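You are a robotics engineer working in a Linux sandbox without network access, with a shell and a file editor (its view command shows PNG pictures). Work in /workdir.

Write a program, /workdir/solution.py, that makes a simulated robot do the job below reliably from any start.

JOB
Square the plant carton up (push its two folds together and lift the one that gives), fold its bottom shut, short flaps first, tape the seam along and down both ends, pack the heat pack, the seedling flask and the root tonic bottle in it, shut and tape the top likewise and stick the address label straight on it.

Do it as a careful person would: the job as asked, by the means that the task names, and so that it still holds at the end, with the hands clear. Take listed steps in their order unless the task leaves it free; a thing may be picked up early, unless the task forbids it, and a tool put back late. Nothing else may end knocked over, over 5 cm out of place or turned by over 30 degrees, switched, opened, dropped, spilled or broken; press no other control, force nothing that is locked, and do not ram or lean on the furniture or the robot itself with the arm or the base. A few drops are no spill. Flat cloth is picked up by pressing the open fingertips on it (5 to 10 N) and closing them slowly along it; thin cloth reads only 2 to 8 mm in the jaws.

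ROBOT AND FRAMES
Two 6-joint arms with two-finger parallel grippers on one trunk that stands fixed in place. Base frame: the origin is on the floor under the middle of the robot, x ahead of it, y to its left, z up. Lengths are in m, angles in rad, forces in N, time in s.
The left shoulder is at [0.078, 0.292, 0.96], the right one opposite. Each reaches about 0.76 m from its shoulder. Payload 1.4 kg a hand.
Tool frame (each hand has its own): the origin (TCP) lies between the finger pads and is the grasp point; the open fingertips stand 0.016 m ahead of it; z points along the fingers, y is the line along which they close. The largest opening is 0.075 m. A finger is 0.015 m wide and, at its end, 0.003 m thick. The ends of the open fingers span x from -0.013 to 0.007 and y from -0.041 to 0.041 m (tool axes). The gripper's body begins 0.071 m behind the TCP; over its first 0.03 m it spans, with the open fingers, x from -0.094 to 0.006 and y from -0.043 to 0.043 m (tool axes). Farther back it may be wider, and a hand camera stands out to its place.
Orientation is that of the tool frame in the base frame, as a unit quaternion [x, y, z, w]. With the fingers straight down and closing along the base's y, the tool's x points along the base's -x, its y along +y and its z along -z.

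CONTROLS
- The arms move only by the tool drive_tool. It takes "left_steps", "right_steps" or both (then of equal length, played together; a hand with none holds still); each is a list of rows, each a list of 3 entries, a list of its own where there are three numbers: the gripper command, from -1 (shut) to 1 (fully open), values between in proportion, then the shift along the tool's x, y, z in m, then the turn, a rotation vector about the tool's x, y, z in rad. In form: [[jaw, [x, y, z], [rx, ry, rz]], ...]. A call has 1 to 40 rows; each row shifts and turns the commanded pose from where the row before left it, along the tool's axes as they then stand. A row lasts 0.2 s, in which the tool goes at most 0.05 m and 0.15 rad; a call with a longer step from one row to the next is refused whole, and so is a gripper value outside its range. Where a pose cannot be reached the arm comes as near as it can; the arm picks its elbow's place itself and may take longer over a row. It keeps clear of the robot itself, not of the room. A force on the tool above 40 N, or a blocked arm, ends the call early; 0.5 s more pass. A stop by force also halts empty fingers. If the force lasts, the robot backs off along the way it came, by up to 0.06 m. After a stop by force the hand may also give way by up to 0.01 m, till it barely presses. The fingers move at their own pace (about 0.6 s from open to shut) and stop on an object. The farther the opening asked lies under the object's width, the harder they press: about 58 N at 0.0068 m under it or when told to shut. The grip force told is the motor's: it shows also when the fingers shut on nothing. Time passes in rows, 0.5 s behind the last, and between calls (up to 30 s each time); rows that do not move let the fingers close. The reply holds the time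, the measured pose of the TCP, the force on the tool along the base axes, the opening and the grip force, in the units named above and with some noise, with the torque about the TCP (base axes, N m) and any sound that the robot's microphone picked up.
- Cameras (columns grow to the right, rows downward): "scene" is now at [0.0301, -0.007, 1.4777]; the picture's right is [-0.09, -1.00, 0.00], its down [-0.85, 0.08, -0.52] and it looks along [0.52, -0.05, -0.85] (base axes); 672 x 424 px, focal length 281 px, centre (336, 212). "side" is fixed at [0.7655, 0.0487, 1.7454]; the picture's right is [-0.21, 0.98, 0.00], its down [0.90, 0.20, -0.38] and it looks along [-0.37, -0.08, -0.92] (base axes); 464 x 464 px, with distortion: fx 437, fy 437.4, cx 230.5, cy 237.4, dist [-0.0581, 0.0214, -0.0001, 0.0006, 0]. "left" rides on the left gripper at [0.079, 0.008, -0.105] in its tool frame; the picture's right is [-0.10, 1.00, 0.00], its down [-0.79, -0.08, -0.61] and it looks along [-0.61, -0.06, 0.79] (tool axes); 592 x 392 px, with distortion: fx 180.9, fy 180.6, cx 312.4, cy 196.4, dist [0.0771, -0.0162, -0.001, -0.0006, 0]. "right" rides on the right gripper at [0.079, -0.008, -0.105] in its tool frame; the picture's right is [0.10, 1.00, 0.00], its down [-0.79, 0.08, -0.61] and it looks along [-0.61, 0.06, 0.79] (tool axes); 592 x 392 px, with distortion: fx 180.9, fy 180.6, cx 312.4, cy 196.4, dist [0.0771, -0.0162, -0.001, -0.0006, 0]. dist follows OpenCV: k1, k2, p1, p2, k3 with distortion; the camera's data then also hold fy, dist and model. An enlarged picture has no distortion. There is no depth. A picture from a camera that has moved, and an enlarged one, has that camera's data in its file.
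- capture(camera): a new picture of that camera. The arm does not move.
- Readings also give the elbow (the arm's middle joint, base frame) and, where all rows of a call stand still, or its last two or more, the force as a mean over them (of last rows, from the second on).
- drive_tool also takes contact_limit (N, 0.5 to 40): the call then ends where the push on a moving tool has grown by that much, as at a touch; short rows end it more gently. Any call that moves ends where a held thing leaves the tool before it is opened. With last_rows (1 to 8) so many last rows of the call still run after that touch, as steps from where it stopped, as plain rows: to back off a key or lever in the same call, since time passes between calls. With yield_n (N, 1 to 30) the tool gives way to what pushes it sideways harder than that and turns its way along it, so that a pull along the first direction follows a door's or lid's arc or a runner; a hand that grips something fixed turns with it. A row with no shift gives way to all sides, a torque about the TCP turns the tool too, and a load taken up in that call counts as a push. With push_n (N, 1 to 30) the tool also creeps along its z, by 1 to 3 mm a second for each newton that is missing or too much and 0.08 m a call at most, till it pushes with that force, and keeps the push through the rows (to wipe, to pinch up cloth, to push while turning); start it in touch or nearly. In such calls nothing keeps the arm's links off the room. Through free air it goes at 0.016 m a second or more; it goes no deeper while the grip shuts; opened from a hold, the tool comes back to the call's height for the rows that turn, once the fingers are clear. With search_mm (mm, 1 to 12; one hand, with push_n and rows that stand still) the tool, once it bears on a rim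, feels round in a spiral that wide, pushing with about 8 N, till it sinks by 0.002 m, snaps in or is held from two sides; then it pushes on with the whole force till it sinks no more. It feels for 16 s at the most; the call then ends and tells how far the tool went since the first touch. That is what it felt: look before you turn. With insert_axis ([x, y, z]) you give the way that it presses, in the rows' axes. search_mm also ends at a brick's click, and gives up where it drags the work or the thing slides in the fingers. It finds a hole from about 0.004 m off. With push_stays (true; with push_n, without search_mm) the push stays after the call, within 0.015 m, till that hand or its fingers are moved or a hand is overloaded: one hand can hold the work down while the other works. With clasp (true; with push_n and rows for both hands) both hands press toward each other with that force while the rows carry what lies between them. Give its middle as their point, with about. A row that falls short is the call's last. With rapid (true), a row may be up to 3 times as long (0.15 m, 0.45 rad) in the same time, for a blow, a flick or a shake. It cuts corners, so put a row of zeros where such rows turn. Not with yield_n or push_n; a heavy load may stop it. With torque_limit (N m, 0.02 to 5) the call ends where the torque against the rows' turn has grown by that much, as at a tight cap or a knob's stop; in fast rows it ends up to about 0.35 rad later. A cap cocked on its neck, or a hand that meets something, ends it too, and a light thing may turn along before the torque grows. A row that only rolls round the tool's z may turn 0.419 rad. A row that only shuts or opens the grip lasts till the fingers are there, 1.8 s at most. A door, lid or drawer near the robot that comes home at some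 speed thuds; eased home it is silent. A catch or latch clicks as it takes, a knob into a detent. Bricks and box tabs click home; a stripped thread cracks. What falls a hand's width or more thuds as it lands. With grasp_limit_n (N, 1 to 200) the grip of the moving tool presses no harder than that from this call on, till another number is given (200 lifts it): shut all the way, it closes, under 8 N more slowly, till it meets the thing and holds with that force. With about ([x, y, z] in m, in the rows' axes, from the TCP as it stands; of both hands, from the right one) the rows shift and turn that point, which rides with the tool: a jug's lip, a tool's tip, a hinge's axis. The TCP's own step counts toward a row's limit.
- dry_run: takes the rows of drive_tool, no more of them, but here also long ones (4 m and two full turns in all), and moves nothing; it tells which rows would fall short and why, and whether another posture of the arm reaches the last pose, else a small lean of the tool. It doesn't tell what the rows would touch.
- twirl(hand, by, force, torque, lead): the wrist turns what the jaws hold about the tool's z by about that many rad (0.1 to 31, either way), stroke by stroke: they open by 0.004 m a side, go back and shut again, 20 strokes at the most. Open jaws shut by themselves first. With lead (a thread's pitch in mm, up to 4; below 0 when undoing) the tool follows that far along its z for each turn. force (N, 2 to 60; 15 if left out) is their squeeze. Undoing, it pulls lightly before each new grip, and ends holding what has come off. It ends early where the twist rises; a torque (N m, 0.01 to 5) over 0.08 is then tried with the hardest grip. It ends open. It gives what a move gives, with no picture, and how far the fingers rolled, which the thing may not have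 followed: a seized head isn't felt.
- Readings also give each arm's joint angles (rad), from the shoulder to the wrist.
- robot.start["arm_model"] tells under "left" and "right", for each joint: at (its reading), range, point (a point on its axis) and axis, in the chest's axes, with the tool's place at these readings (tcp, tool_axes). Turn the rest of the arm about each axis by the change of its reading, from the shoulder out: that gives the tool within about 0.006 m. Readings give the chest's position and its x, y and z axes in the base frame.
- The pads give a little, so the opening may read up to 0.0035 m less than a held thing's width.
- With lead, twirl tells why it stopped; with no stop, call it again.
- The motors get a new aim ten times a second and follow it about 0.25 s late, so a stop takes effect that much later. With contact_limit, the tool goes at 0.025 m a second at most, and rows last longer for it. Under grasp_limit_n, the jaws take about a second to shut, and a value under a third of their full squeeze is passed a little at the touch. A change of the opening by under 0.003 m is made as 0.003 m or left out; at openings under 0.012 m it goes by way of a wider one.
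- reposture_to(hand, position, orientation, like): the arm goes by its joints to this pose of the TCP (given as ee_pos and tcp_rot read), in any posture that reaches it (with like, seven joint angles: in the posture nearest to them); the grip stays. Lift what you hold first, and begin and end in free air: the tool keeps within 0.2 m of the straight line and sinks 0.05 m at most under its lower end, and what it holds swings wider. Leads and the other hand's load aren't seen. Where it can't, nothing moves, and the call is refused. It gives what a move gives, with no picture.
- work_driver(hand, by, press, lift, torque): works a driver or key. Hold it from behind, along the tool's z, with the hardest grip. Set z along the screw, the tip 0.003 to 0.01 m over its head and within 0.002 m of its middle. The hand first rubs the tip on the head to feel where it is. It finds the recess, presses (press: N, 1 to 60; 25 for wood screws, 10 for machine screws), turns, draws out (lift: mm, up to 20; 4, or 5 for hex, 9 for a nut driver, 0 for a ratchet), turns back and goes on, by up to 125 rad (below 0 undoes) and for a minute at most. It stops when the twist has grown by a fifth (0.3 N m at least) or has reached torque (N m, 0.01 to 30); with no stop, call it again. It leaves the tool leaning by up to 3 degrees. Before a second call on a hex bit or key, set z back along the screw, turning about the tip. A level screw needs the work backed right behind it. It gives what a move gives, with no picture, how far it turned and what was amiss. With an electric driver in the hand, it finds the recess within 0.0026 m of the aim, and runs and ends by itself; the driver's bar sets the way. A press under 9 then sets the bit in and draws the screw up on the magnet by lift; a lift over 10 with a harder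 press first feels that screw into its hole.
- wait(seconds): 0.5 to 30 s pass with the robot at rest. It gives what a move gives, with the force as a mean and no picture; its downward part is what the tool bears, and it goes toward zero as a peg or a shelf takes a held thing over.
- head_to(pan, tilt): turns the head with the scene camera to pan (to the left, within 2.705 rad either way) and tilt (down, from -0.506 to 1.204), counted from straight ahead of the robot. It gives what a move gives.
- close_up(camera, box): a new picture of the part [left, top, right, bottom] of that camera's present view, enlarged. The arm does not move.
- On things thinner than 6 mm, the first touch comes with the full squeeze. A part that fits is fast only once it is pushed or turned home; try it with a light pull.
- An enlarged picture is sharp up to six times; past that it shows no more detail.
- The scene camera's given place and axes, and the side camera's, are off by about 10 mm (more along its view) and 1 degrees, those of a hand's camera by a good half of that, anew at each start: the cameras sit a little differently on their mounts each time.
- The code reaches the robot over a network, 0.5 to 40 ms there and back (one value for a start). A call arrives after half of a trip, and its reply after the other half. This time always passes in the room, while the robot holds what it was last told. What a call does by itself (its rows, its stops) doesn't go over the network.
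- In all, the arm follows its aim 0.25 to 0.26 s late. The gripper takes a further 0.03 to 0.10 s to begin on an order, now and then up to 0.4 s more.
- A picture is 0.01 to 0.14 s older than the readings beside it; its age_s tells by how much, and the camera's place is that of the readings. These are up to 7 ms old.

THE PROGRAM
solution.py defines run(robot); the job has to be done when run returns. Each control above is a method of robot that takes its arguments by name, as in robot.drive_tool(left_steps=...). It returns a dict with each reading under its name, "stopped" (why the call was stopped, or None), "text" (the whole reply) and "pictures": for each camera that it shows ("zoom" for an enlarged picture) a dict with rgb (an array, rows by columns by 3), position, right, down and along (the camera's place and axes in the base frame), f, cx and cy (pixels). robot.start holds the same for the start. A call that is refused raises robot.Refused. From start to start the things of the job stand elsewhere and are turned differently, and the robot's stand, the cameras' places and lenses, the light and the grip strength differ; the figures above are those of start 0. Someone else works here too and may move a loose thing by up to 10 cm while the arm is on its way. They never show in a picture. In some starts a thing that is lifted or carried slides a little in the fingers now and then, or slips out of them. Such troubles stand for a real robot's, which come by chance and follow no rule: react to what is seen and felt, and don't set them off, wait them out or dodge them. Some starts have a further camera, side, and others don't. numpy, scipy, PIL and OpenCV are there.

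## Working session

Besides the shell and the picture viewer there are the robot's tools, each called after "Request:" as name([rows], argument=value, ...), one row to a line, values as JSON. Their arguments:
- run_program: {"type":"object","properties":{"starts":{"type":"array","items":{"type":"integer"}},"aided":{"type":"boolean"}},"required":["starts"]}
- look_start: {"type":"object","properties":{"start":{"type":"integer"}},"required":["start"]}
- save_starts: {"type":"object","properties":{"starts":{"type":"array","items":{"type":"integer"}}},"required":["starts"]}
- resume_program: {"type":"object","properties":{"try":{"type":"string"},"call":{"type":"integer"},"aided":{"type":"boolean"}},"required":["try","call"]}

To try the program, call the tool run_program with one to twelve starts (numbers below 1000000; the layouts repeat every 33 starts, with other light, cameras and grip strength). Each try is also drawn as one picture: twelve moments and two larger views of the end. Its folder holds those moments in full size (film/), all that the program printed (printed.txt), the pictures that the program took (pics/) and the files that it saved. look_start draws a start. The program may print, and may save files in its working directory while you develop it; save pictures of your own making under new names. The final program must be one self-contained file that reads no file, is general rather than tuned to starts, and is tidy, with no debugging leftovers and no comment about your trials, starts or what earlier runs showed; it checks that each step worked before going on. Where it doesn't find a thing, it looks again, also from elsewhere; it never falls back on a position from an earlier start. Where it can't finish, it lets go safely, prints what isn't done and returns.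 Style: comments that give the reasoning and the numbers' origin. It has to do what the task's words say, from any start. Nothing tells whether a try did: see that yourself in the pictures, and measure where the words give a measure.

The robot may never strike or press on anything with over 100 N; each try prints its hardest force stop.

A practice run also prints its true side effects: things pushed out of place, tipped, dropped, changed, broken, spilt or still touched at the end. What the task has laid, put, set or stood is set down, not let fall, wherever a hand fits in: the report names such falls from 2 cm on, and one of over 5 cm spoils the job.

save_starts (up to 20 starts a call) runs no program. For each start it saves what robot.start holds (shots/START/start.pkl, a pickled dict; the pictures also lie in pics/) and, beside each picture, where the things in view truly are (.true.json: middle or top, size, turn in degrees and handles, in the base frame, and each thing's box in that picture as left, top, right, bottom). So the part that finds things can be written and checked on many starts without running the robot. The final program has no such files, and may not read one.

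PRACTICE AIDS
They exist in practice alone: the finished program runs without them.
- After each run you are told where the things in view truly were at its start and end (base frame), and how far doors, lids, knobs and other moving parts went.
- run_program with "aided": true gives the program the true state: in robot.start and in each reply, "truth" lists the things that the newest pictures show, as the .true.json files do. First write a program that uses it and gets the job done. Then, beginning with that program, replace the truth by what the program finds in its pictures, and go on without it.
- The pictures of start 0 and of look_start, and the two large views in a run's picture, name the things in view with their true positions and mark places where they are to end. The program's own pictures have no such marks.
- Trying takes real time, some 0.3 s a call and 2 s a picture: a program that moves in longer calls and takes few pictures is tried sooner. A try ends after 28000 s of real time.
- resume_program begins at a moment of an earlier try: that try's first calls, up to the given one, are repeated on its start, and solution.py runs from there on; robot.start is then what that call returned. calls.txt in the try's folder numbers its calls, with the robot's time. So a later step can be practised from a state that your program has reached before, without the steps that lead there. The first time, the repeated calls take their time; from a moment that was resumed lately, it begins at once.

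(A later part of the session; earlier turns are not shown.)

View /tmp/a.png

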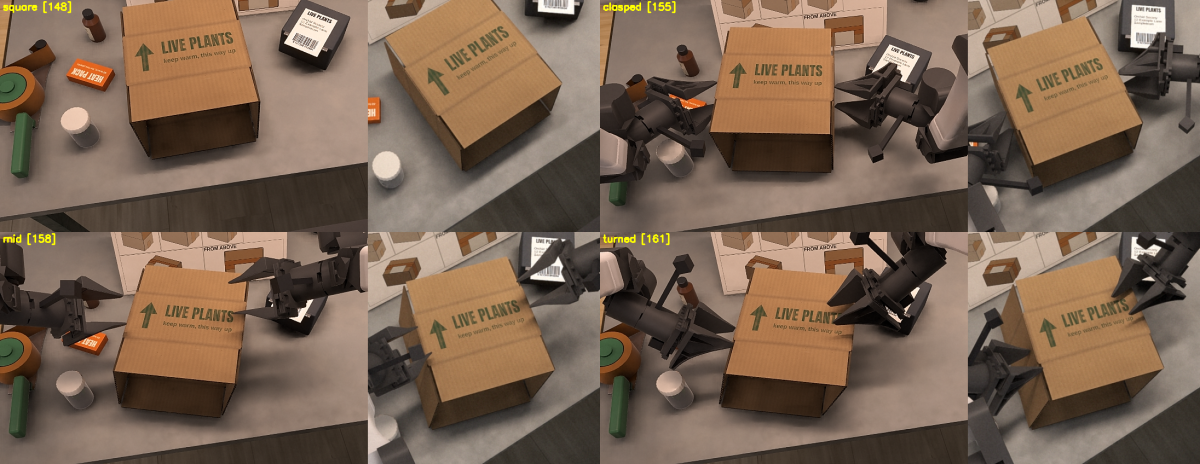

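```bash
cd /workdir; wc -l src/*.py; ls exp | tr '\n' ' '
```

```text
  142 src/a_kin.py
  193 src/b_rig.py
  208 src/c_see.py
   85 src/d_room.py
  101 src/dev.py
  173 src/e_cal.py
  152 src/f_carton.py
  112 src/g_job.py
  280 src/h_square.py
   90 src/i_turn.py
    7 src/x_job.py
 1543 total
e1.py e10.py e11.py e12.py e13.py e14.py e15.py e16.py e17.py e18.py e19.py e2.py e20.py e21.py e22.py e23.py e24.py e25.py e26.py e27.py e3.py e4.py e5.py e6.py e7.py e8.py e9.py gunkin.py m1.py 
```

```bash
cd /workdir; cat src/a_kin.py src/b_rig.py
```

```text
import copy
import math
import numpy as np
import cv2
from scipy.optimize import least_squares
from scipy.spatial.transform import Rotation

# ------------------------------------------------------------------ geometry

UP = np.array([0.0, 0.0, 1.0])
EX = np.array([1.0, 0.0, 0.0])
EY = np.array([0.0, 1.0, 0.0])
rad = math.radians


def vec(*a):
    return np.array(a, float)


def unit(v):
    v = np.asarray(v, float)
    return v / np.linalg.norm(v)


def rot(axis, angle):
    return cv2.Rodrigues(unit(axis) * angle)[0]


def rotvec(R):
    return Rotation.from_matrix(R).as_rotvec()


def wrap(a):
    return (a + math.pi) % (2 * math.pi) - math.pi


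def pose(p, R=np.eye(3)):
    T = np.eye(4)
    T[:3, :3] = R
    T[:3, 3] = p
    return T


def inv(T):
    return pose(-T[:3, :3].T @ T[:3, 3], T[:3, :3].T)


def apply(T, p):
    return np.asarray(p, float) @ T[:3, :3].T + T[:3, 3]


def shifted(T, d):
    return pose(T[:3, 3] + d, T[:3, :3])


def turned(T, point, axis, angle):
    """T turned about the line through point along axis."""
    R = rot(axis, angle)
    return pose(point + R @ (T[:3, 3] - point), R @ T[:3, :3])


def frame(z, y):
    """Tool axes with the fingers along z, closing as nearly as may be along y."""
    z = unit(z)
    y = unit(y - z * np.dot(y, z))
    return np.column_stack([np.cross(y, z), y, z])


def blend(A, B, s):
    R = A[:3, :3] @ cv2.Rodrigues(rotvec(A[:3, :3].T @ B[:3, :3]) * s)[0]
    return pose(A[:3, 3] + s * (B[:3, 3] - A[:3, 3]), R)


def apart(A, B):
    """Distance and angle between two poses."""
    return (np.linalg.norm(A[:3, 3] - B[:3, 3]), np.linalg.norm(rotvec(A[:3, :3].T @ B[:3, :3])))


# ---------------------------------------------------------------- kinematics
# Link lengths and joint ranges are those of robot.start["arm_model"], turned to the zero posture.
# Joints are kept here in one sense for both arms: yaw (to the left), shoulder, elbow, wrist pitch,
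# wrist yaw and roll.

SIDE = {"left": 1.0, "right": -1.0}
BASE_X, BASE_Y, SHOULDER_R, SHOULDER_Z = 0.06, 0.30, 0.02, 0.96
UPPER, FORE, FORE_BEND = 0.264, math.hypot(0.245, 0.06), math.atan2(0.06, 0.245)
WRIST, HAND_Z, HAND_X = 0.074, 0.1663, 0.044
Q_LOW = vec(-2.58, -1.536, 0.035, -1.536, -1.536, -2.059)
Q_HIGH = vec(2.58, 2.059, 3.054, 1.536, 1.536, 2.059)
TOOL_AT_ZERO = np.array([[0, 0, 1], [0, 1, 0], [-1, 0, 0]], float)


def joints_of(hand, reading):
    s, r = SIDE[hand], reading
    return vec(-s * r[0], r[1], r[3], r[4], s * (r[5] - math.pi / 2), -s * r[6])


def reading_of(hand, q):
    s = SIDE[hand]
    return [float(v) for v in (-s * q[0], q[1], 0.0, q[2], q[3], s * q[4] + math.pi / 2, -s * q[5])]


def chain(hand, q):
    """Tool pose, and a point and an axis of each joint."""
    R1 = rot(UP, q[0])
    side = R1[:, 1]
    base = vec(BASE_X, SIDE[hand] * BASE_Y, SHOULDER_Z)
    shoulder = base + SHOULDER_R * R1[:, 0]
    elbow = shoulder + UPPER * (R1 @ vec(math.sin(q[1]), 0, math.cos(q[1])))
    a = q[1] + q[2] - FORE_BEND
    pitch_joint = elbow + FORE * (R1 @ vec(math.sin(a), 0, math.cos(a)))
    R4 = R1 @ rot(EY, q[1] + q[2] + q[3] - math.pi / 2)
    wrist = pitch_joint + WRIST * R4[:, 0]
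    R6 = R4 @ rot(UP, q[4]) @ rot(EX, q[5]) @ TOOL_AT_ZERO
    T = pose(wrist + HAND_Z * R6[:, 2] + HAND_X * R6[:, 0], R6)
    return (T, np.array([base, shoulder, elbow, pitch_joint, wrist, wrist]),
            np.array([UP, side, side, side, R4[:, 2], R6[:, 2]]))


def fk(hand, q):
    return chain(hand, q)[0]


def ik(hand, T, offset=0.0):
    """Joints for a tool pose (elbow up), and by how many rad they keep off their ends (< 0: out of reach)."""
    w = T[:3, 3] - HAND_Z * T[:3, 2] - HAND_X * T[:3, 0] - (BASE_X, SIDE[hand] * BASE_Y, SHOULDER_Z)
    yaw = math.atan2(w[1], w[0])
    c, s = math.cos(yaw), math.sin(yaw)
    M = np.array([[c, s, 0], [-s, c, 0], [0, 0, 1]]) @ T[:3, :3] @ TOOL_AT_ZERO.T
    pitch = math.atan2(-M[2, 0], M[0, 0])
    r = math.hypot(w[0], w[1]) - SHOULDER_R - WRIST * math.cos(pitch)
    z = w[2] + WRIST * math.sin(pitch)
    d = math.hypot(r, z)
    bend = math.acos(min(1.0, max(-1.0, (d * d - UPPER ** 2 - FORE ** 2) / (2 * UPPER * FORE))))
    q2 = math.atan2(r, z) - math.atan2(FORE * math.sin(bend), UPPER + FORE * math.cos(bend))
    q3 = bend + FORE_BEND
    q = vec(yaw, q2, q3, wrap(pitch - q2 - q3 + math.pi / 2), math.asin(min(1.0, max(-1.0, M[1, 0]))),
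            math.atan2(-M[1, 2], M[1, 1]))
    margin = min((q - offset - Q_LOW).min(), (Q_HIGH - q + offset).min())
    # A stretched elbow is stiff to steer, so the last centimetres of reach count as a joint's end too.
    return q, min(margin, (UPPER + FORE - 0.004 - d) * 10)


# ------------------------------------------------------------------- motion

HANDS = ("left", "right")
OPEN, SHUT = 1.0, -1.0
MAX_OPENING = 0.075
TIP = 0.016                                 # the fingertips' place along the tool's z
STIFFNESS = vec(80, 80, 80, 12, 12, 12)     # N m per rad: each joint's torque over its lag, from the readings
LAG = vec(0.004, 0.011, 0.009, 0.010, 0.010, 0.008)     # rad by which friction holds each joint back


class Failed(Exception):
    """A step did not work and cannot be put right."""


def jaw_for(width):
    return float(np.clip(2 * width / MAX_OPENING - 1, -1, 1))


def line(A, B, step=0.03, turn=0.12):
    """Poses from A (left out) to B, no more than step (m) and turn (rad) apart."""
    d, a = apart(A, B)
    n = max(1, math.ceil(max(d / step, a / turn) - 1e-6))
    return [blend(A, B, (i + 1) / n) for i in range(n)]


def through(A, ways, step=0.03, turn=0.12):
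    out = []
    for B in ways:
        out += line(A, B, step, turn)
        A = B
    return out


class Arm:
    """One arm, steered by true tool poses in the base frame.

    The motors' readings differ from true poses by the joints' zero offsets and a shift of the whole arm.
    The joints are soft springs with friction, so the command is the aim plus what each joint will lag by:
    its friction, the load's weight and the push that is wanted.
    """

    def __init__(self, rig, hand):
        self.rig, self.hand = rig, hand
        self.offset, self.shift = np.zeros(6), np.zeros(3)
        self.jaw = jaw_for(self.opening())
        self.weight, self.weight_at = 0.0, np.zeros(3)
        self.push_at = vec(0, 0, TIP)       # where in the tool frame a push acts
        self.restart()

    def restart(self):
        """Take the arm to be told just where it is, as at the start and after a stop."""
        self.told, self.aim = self.motor_pose(), self.read()
        self.lead, self.trim = np.zeros(6), np.zeros(6)
        self.push = np.zeros(3)

    def motor_pose(self):
        reply = self.rig.reply
        return pose(reply[self.hand + "_ee_pos"], Rotation.from_quat(reply[self.hand + "_tcp_rot"]).as_matrix())

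    def joints(self):
        return ik(self.hand, self.motor_pose())[0]

    def tool_at(self, q):
        return shifted(fk(self.hand, q + self.offset), self.shift)

    def read(self):
        return self.tool_at(self.joints())

    def solve(self, T):
        """The motors' angles for a true pose, and their margin to the joints' ends."""
        q, margin = ik(self.hand, shifted(T, -self.shift), self.offset)
        return q - self.offset, margin

    def margin(self, T):
        return self.solve(T)[1]

    def set_offset(self, offset, shift):
        q = self.solve(self.aim)[0]
        self.offset, self.shift = offset, shift
        self.aim = self.tool_at(q)

    def opening(self):
        return self.rig.reply[self.hand + "_opening"]

    def force(self):
        return np.array(self.rig.reply[self.hand + "_contact_force"])

    def command(self, T, push):
        """Take T as the next aim; returns the motor pose to ask for."""
        q = self.solve(T)[0]
        change = q - self.solve(self.aim)[0]
        self.aim = T
        self.lead = np.clip(self.lead + 10 * change, -LAG, LAG)
        self.trim = self.trim * math.exp(-np.linalg.norm(change) / 0.5)     # a trim holds near its posture only
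        tool, points, axes = chain(self.hand, q + self.offset)
        moment = (np.cross(apply(tool, self.push_at) - points, push)
                  + np.cross(apply(tool, self.weight_at) - points, self.weight * UP))
        q = q + self.lead + self.trim + np.sum(axes * moment, 1) / STIFFNESS
        return fk(self.hand, np.clip(q, Q_LOW + 0.005, Q_HIGH - 0.005))

    def move(self, *ways, step=0.03, turn=0.12, push=None, **options):
        """Along straight lines; the push (N, base axes) changes evenly to the one given, or to none."""
        return self.rig.play({self: through(self.aim, ways, step, turn)}, {self: push}, **options)

    def move_by(self, d, **options):
        return self.move(shifted(self.aim, d), **options)

    def arc(self, T, start=None):
        """The path to T that is straight in the joints; unlike a straight line it never leaves their range."""
        a, b = self.solve(self.aim if start is None else start)[0], self.solve(T)[0]
        fine = [self.tool_at(a + (b - a) * s) for s in np.linspace(0, 1, 21)]
        worst = np.max([apart(A, B) for A, B in zip(fine, fine[1:])], axis=0)
        n = max(1, math.ceil(20 * max(worst[0] / 0.035, worst[1] / 0.11)))
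        return [self.tool_at(a + (b - a) * (i + 1) / n) for i in range(n)]

    def swing(self, T):
        return self.rig.play({self: self.arc(T)})

    def grip(self, jaw, force=None):
        self.jaw = jaw
        options = {} if force is None else {"grasp_limit_n": force}
        self.rig.play({self: [self.aim]}, {self: self.push}, **options)
        return self.opening()

    def settle(self, tolerance=0.001, tries=4):
        """In free air: trim each joint until the tool reads its aim."""
        for _ in range(tries):
            d, a = apart(self.read(), self.aim)
            if d < tolerance and a < 12 * tolerance:
                break
            error = self.solve(self.aim)[0] - self.joints()
            off = np.abs(error) > tolerance * vec(1, 1, 1, 2, 2, 5)
            self.lead = np.where(off, 0.8 * LAG * np.sign(error), self.lead)
            self.trim = np.clip(self.trim + np.where(off, error, 0) * 0.9, -0.1, 0.1)
            self.rig.play({self: [self.aim]}, {self: self.push})


class Rig:
    """The robot with its two arms and its last readings."""

    def __init__(self, robot):
        self.robot = robot
        self.reply = robot.start
        self.left, self.right = self.arms = [Arm(self, hand) for hand in HANDS]

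    def arm(self, hand):
        return self.left if hand == "left" else self.right

    def call(self, name, **args):
        reply = getattr(self.robot, name)(**args)
        if "left_ee_pos" in reply:
            self.reply = reply
        return reply

    def play(self, paths, pushes=None, **options):
        """Run each arm's poses, one a row, side by side. Returns why it stopped early, or None.

        drive_tool's rows count from the commanded pose, which the robot does not tell, so it is tracked here.
        """
        n, commands = max(len(p) for p in paths.values()), {}
        for arm, path in paths.items():
            push = (pushes or {}).get(arm)
            push = np.zeros(3) if push is None else np.asarray(push, float)
            pushed = push if push.ndim == 2 else np.linspace(arm.push, push, n + 1)[1:]
            commands[arm] = [arm.told] + [arm.command(path[min(i, len(path) - 1)], pushed[i]) for i in range(n)]
            arm.push = pushed[-1]
        rows = {arm: [] for arm in paths}
        for i in range(n):
            parts = max(len(line(c[i], c[i + 1], 0.048, 0.145)) for c in commands.values())
            for arm, c in commands.items():
                D = [inv(blend(c[i], c[i + 1], k / parts)) @ blend(c[i], c[i + 1], (k + 1) / parts) for k in range(parts)]
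                rows[arm] += [[arm.jaw, d[:3, 3].tolist(), rotvec(d[:3, :3]).tolist()] for d in D]
                arm.told = c[i + 1]
        for first in range(0, len(rows[arm]), 40):
            reply = self.call("drive_tool", **{a.hand + "_steps": r[first:first + 40] for a, r in rows.items()}, **options)
            why = reply["stopped"] or ("out of reach" if "out of reach" in reply["text"] else None)
            if why:
                for arm in paths:
                    arm.restart()
                return why
        return None

    def move_both(self, left, right, step=0.03, turn=0.12, pushes=(None, None), **options):
        goals = dict(zip(self.arms, (left, right)))
        n = max(len(line(arm.aim, T, step, turn)) for arm, T in goals.items())
        return self.play({arm: [blend(arm.aim, T, (i + 1) / n) for i in range(n)] for arm, T in goals.items()},
                         dict(zip(self.arms, pushes)), **options)

    def picture(self, camera, box=None):
        if box is None:
            return self.call("capture", camera=camera)["pictures"][camera]
        return self.call("close_up", camera=camera, box=[int(round(v)) for v in box])["pictures"]["zoom"]
```

```bash
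cd /workdir; cat src/c_see.py src/d_room.py
```

```text
# ------------------------------------------------------------------- cameras

TABLE = 0.74            # height of the work top in the base frame


class View:
    """A picture with its camera: T holds the picture's right, down and along as columns."""

    def __init__(self, picture, T=None):
        self.rgb = picture["rgb"]
        if T is None:
            u, _, vt = np.linalg.svd(np.column_stack([picture["right"], picture["down"], picture["along"]]))
            T = pose(picture["position"], u @ vt)
        self.T = T
        self.f = vec(picture["f"], picture.get("fy", picture["f"]))
        self.c = vec(picture["cx"], picture["cy"]) - 0.5
        self.dist = np.array(picture["dist"], float) if picture.get("dist") is not None else None
        self.size = vec(self.rgb.shape[1], self.rgb.shape[0])

    def project(self, points, T=None):
        p = apply(inv(self.T if T is None else T), points)
        n = p[..., :2] / np.maximum(p[..., 2:], 1e-3)
        if self.dist is not None:
            k1, k2, p1, p2, _ = self.dist
            x, y = n[..., 0], n[..., 1]
            r2 = np.minimum(x * x + y * y, 4.0)
            k = 1 + k1 * r2 + k2 * r2 * r2
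            n = np.stack([x * k + 2 * p1 * x * y + p2 * (r2 + 2 * x * x),
                          y * k + p1 * (r2 + 2 * y * y) + 2 * p2 * x * y], -1)
        return n * self.f + self.c

    def rays(self, pixels):
        n = (np.asarray(pixels, float) - self.c) / self.f
        if self.dist is not None:
            n = cv2.undistortPoints(n.reshape(-1, 1, 2), np.eye(3), self.dist).reshape(n.shape)
        return np.concatenate([n, np.ones_like(n[..., :1])], -1) @ self.T[:3, :3].T

    def on_plane(self, pixels, z):
        d = self.rays(pixels)
        return self.T[:3, 3] + d * ((z - self.T[2, 3]) / d[..., 2:])

    def sample(self, image, points):
        """The image (this view's size) looked up at a grid of points in the base frame."""
        uv = self.project(points).astype(np.float32)
        return cv2.remap(image, uv[..., 0], uv[..., 1], cv2.INTER_LINEAR)

    def box_round(self, points, margin=0.1):
        uv = self.project(points)
        low, high = uv.min(0), uv.max(0)
        pad = margin * (high - low).max()
        return [*np.maximum(low - pad, 0), *np.minimum(high + pad, self.size)]


def blur(image, sigma):
    return cv2.GaussianBlur(image, (0, 0), sigma)


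def hsv_of(rgb):
    """Hue (degrees), saturation and value (0 to 1) once the grey of the work top is made neutral."""
    f = blur(rgb.astype(np.float32), 0.8) / 255
    top, low = f.max(2), f.min(2)
    grey = f[(top - low < 0.25 * top) & (top > 0.3) & (top < 0.9)]
    if len(grey) > 500:
        tint = np.median(grey, 0)
        f = f * (tint.mean() / tint).astype(np.float32)
    return cv2.split(cv2.cvtColor(f, cv2.COLOR_RGB2HSV))


def warmth(rgb):
    """Red less blue: high on lit card, low on the work top, the print, shadows and the robot."""
    f = rgb.astype(np.float32)
    return f[..., 0] - f[..., 2]


def along_edges(edges, spacing=0.008):
    """Sample points, tangents and inward directions of edges given as (from, to, inward)."""
    points, tangents, inward = [], [], []
    for a, b, inside in edges:
        a, b = np.asarray(a, float), np.asarray(b, float)
        n = max(2, int(np.linalg.norm(b - a) / spacing))
        points += [a + (b - a) * (i + 0.5) / n for i in range(n)]
        tangents += [unit(b - a)] * n
        inward += [np.asarray(inside, float)] * n
    return np.array(points), np.array(tangents), np.array(inward)


def find_edges(view, image, points, tangents, inward, reach, least, usable=None):
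    """For each model point, the nearest strong step of the image across its edge, rising inward.

    Returns which points found one, where (pixels), and the edge's normal in the picture.
    """
    uv = view.project(points)
    t = view.project(points + 1e-3 * tangents) - uv
    t /= np.maximum(np.linalg.norm(t, axis=1, keepdims=True), 1e-9)
    normal = np.column_stack([-t[:, 1], t[:, 0]])
    normal *= np.where(np.sum((view.project(points + 1e-3 * inward) - uv) * normal, 1) < 0, -1, 1)[:, None]
    s = np.arange(-reach - 1.5, reach + 1.51, 0.5)
    grid = (uv[:, None] + s[None, :, None] * normal[:, None]).astype(np.float32)
    profile = sum(cv2.remap(image, *np.moveaxis(grid + k * t[:, None].astype(np.float32), 2, 0), cv2.INTER_LINEAR)
                  for k in (-1, 0, 1)) / 3
    rise = profile[:, 4:] - profile[:, :-4]
    s = s[2:-2]
    best = np.argmax((rise * (1 - 0.5 * (s / (reach + 0.5)) ** 2))[:, 1:-1], 1) + 1
    rows = np.arange(len(uv))
    a, b, c = rise[rows, best - 1], rise[rows, best], rise[rows, best + 1]
    peak = s[best] + 0.25 * np.clip((a - c) / np.minimum(a - 2 * b + c, -1e-6), -1, 1)
    found = uv + peak[:, None] * normal
    ok = (b > least) & np.all((grid[:, [0, -1]] > 1) & (grid[:, [0, -1]] < view.size - 2), (1, 2))
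    if usable is not None:
        ok &= cv2.remap(usable, *np.moveaxis(grid, 2, 0), cv2.INTER_NEAREST).min(1) > 0
    return ok, found, normal


def robust_fit(residual, x, sigma, rounds=3, scale=0.7):
    """Gauss-Newton on residual(x) in pixels with Cauchy weights; sigma is each unknown's spread about 0."""
    x, sigma = np.array(x, float), np.asarray(sigma, float)
    for _ in range(rounds):
        r = residual(x)
        J = np.column_stack([(residual(x + e) - r) / 1e-5 for e in np.eye(len(x)) * 1e-5])
        for _ in range(4):
            w = 1 / (1 + (r / scale) ** 2) / scale ** 2
            step = -np.linalg.solve(J.T @ (J * w[:, None]) + np.diag(sigma ** -2), J.T @ (w * r) + x / sigma ** 2)
            x, r = x + step, r + J @ step
    return x


def nudged(T, x):
    """T shifted by x[:3] and turned by x[3:6] in its own axes."""
    return T @ pose(x[:3], cv2.Rodrigues(np.array(x[3:6], float))[0])


def flat_pose(x, y, yaw, z=TABLE):
    return pose((x, y, z), rot(UP, yaw))


# ---------------------------------------------------------- the flat carton
# Measured on the carton: inside 0.22 x 0.15, walls 0.111 high, flaps 0.075, board 0.0035 thick.
# Flat, its frame has x toward the top flaps (the printed arrow), y to the left and z = 0 on the work top.

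LENGTH, WIDTH, HEIGHT, FLAP, BOARD = 0.22, 0.15, 0.111, 0.0755, 0.0035
FLAT_HALF = ((HEIGHT + 2 * FLAP) / 2, (LENGTH + WIDTH) / 2)
FLAT_TOP = 0.0125


def flat_edges():
    """Edges of the upper layer and of the printed arrow, with the side on which the lit card lies."""
    z, h = FLAT_TOP, FLAT_HALF[0]
    edges = []
    for s in (1, -1):
        edges += [((s * h, -0.180, z), (s * h, 0.030, z), -s * EX),
                  ((s * 0.060, -0.182, z), (s * 0.128, -0.182, z), EY),
                  ((s * 0.060, 0.032, z), (s * 0.126, 0.032, z), -EY),
                  ((s * 0.060, 0.039, z - 0.0005), (s * 0.124, 0.039, z - 0.0005), EY),
                  ((s * 0.060, 0.182, 0.0075), (s * 0.124, 0.182, 0.0075), -EY),
                  ((-0.029, s * 0.0056, z), (0.003, s * 0.0056, z), s * EY),
                  ((0.0065, s * 0.0164, z), (0.032, s * 0.001, z), s * EY)]
    edges += [((-0.05, -0.185, z), (0.05, -0.185, z), EY)]
    return along_edges(edges, 0.006)


def card_mask(view):
    h, s, v = hsv_of(view.rgb)
    return ((h > 18) & (h < 42) & (s > 0.30) & (s < 0.72) & (v > 0.22)).astype(np.float32)


def plan_grid(x0, x1, y0, y1, z, cell):
    xs, ys = np.arange(x0, x1, cell), np.arange(y0, y1, cell)
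    return np.stack(np.broadcast_arrays(xs[:, None], ys[None, :], z), -1)


def find_rectangle(mask, grid, half, yaws, rim):
    """Where in a plan view a rectangle is fullest and the rim round it emptiest: (x, y, turn), fill less rim."""
    cell = grid[1, 0, 0] - grid[0, 0, 0]
    k = np.arange(-math.ceil((math.hypot(*half) + rim) / cell), math.ceil((math.hypot(*half) + rim) / cell) + 1) * cell
    best = (None, -1.0)
    for yaw in yaws:
        c, s = math.cos(yaw), math.sin(yaw)
        out = np.maximum(np.abs(c * k[:, None] + s * k) - half[0], np.abs(c * k - s * k[:, None]) - half[1])
        inside = np.clip(0.5 - out / cell, 0, 1)
        ring = np.clip(0.5 - (out - rim) / cell, 0, 1) - inside
        score = cv2.filter2D(mask, -1, inside / inside.sum() - ring / ring.sum(), borderType=cv2.BORDER_CONSTANT)
        row, col = np.unravel_index(np.argmax(score), score.shape)
        if score[row, col] > best[1]:
            best = (vec(*grid[row, col, :2], yaw), score[row, col])
    return best


def find_flat(view):
    """The card-coloured patch of the flat carton's size, or None."""
    grid = plan_grid(0.15, 0.80, -0.45, 0.50, TABLE + FLAT_TOP, 0.003)
    place, score = find_rectangle(view.sample(card_mask(view), grid), grid, FLAT_HALF, np.radians(np.arange(-60, 61, 2)),
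                                  0.03)
    return place if score > 0.7 else None


def fit_flat(view, guess):
    """x, y and turn of the flat carton from its edges."""
    points, tangents, inward = flat_edges()
    image, x = blur(warmth(view.rgb), 0.8), np.zeros(3)
    for reach in (14, 7, 3):
        C = flat_pose(*(guess + x))
        ok, found, normal = find_edges(view, image, apply(C, points), tangents @ C[:3, :3].T, inward @ C[:3, :3].T,
                                       reach, 8)
        x = robust_fit(lambda x: np.sum((view.project(apply(flat_pose(*(guess + x)), points)) - found) * normal, 1)[ok],
                       x, (0.05, 0.05, 0.3), scale=reach / 4)
    return guess + x


# ----------------------------------------------------------------- clearance
# The gripper's outline was measured in enlarged pictures. Each finger is a wedge, straight along the
# tool's +x side, where the camera stands out on its stalk.

FINGER = ((0.016, -0.003, 0.008, 0.003), (0.005, -0.014, 0.009, 0.004), (-0.006, -0.025, 0.010, 0.006),
          (-0.023, -0.043, 0.010, 0.015), (-0.040, -0.062, 0.010, 0.025), (-0.052, -0.090, 0.010, 0.028),
          (-0.066, -0.090, 0.010, 0.030))  # z, from x, to x, thickness


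def hand_balls(opening):
    """Balls (x, y, z, radius) in the tool frame that stand for the gripper."""
    balls = [(x, s * (opening / 2 + y), z, 0.0) for z, x0, x1, thick in FINGER for s in (-1, 1) for y in (0, thick)
             for x in np.linspace(x0, x1, 2 + int((x1 - x0) / 0.03))]
    balls += [(x, y, -0.077, 0.010) for x in (-0.085, -0.057, -0.028, 0.0) for y in (-0.035, -0.012, 0.012, 0.035)]
    balls += [(-0.044, 0, z, 0.031) for z in (-0.10, -0.125)] + [(-0.08, 0, -0.098, 0.014)]
    balls += [(x, 0, -0.122, 0.008) for x in (-0.005, 0.012, 0.029, 0.046, 0.063)] + [(0.087, 0, -0.117, 0.021)]
    return np.array(balls)


def arm_balls(hand, q):
    """Balls that stand for the wrist's motors and the two links."""
    _, (_, shoulder, elbow, pitch, wrist, _), axes = chain(hand, q)
    balls = [(*wrist, 0.042), (*pitch, 0.045)] + [(*(wrist + 0.04 * axes[4]), 0.04)]
    balls += [(*(pitch + (elbow - pitch) * s), 0.045) for s in np.arange(1, 6) / 5]
    return np.array(balls + [(*(elbow + (shoulder - elbow) * s), 0.05) for s in (0.25, 0.5, 0.75)])


def placed_balls(T, balls):
    return np.column_stack([apply(T, balls[:, :3]), balls[:, 3]])


def body_balls(hand, T, opening):
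    return np.vstack([placed_balls(T, hand_balls(opening)), arm_balls(hand, ik(hand, T)[0])])


def balls_gap(a, b):
    return (np.linalg.norm(a[:, None, :3] - b[:, :3], axis=2) - a[:, 3:] - b[:, 3]).min()


class Thing:
    """A box, or an upright cylinder, about the pose T."""

    def __init__(self, T, half, is_round=False):
        self.T, self.half, self.is_round = T, np.asarray(half, float), is_round

    def gap(self, balls):
        p = np.abs((balls[:, :3] - self.T[:3, 3]) @ self.T[:3, :3])
        if self.is_round:
            p = np.column_stack([np.hypot(p[:, 0], p[:, 1]) - self.half[0], p[:, 2] - self.half[2]])
        else:
            p = p - self.half
        return (np.linalg.norm(np.maximum(p, 0), axis=1) + np.minimum(p.max(1), 0) - balls[:, 3]).min()

    def rim(self):
        """Points round its upper edge."""
        if self.is_round:
            return placed_balls(self.T, np.array([(math.cos(a), math.sin(a), 1, 0) for a in np.arange(16) * math.pi / 8]) * (*self.half, 0))
        return self.footprint() + vec(0, 0, self.half[2], 0)

    def footprint(self):
        """Balls along its outline, at half its height."""
        if self.is_round:
            return np.array([[*self.T[:3, 3], self.half[0]]])
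        s = np.linspace(-1, 1, 9)
        return placed_balls(self.T, np.array([(a, b, 0, 0) for a in s for b in s if 1 in (abs(a), abs(b))]) * (*self.half, 0))


# The robot's own platform, head pole and arm columns, fitted to what dry_run refuses.
OWN_BODY = [Thing(pose((0.0, 0.0, 0.75)), (0.16, 0.48, 0.10)), Thing(pose((0.0, 0.0, 1.1)), (0.045, 0.045, 0.5), True)]
OWN_COLUMNS = [Thing(pose((BASE_X, s * BASE_Y, 0.9)), (0.045, 0.045, 0.13), True) for s in (1, -1)]


def own_gap(balls):
    return min(clearance(balls, OWN_BODY), clearance(balls[:-4], OWN_COLUMNS))      # the last balls are the upper arm


def clearance(balls, things):
    return min((t.gap(balls) for t in things), default=1.0)


def tip_pose(point, R, at=(0.002, 0.0, TIP)):
    """The tool pose with axes R whose point at (the shut fingertips, unless given) lies at point."""
    return pose(point - R @ np.asarray(at, float), R)
```

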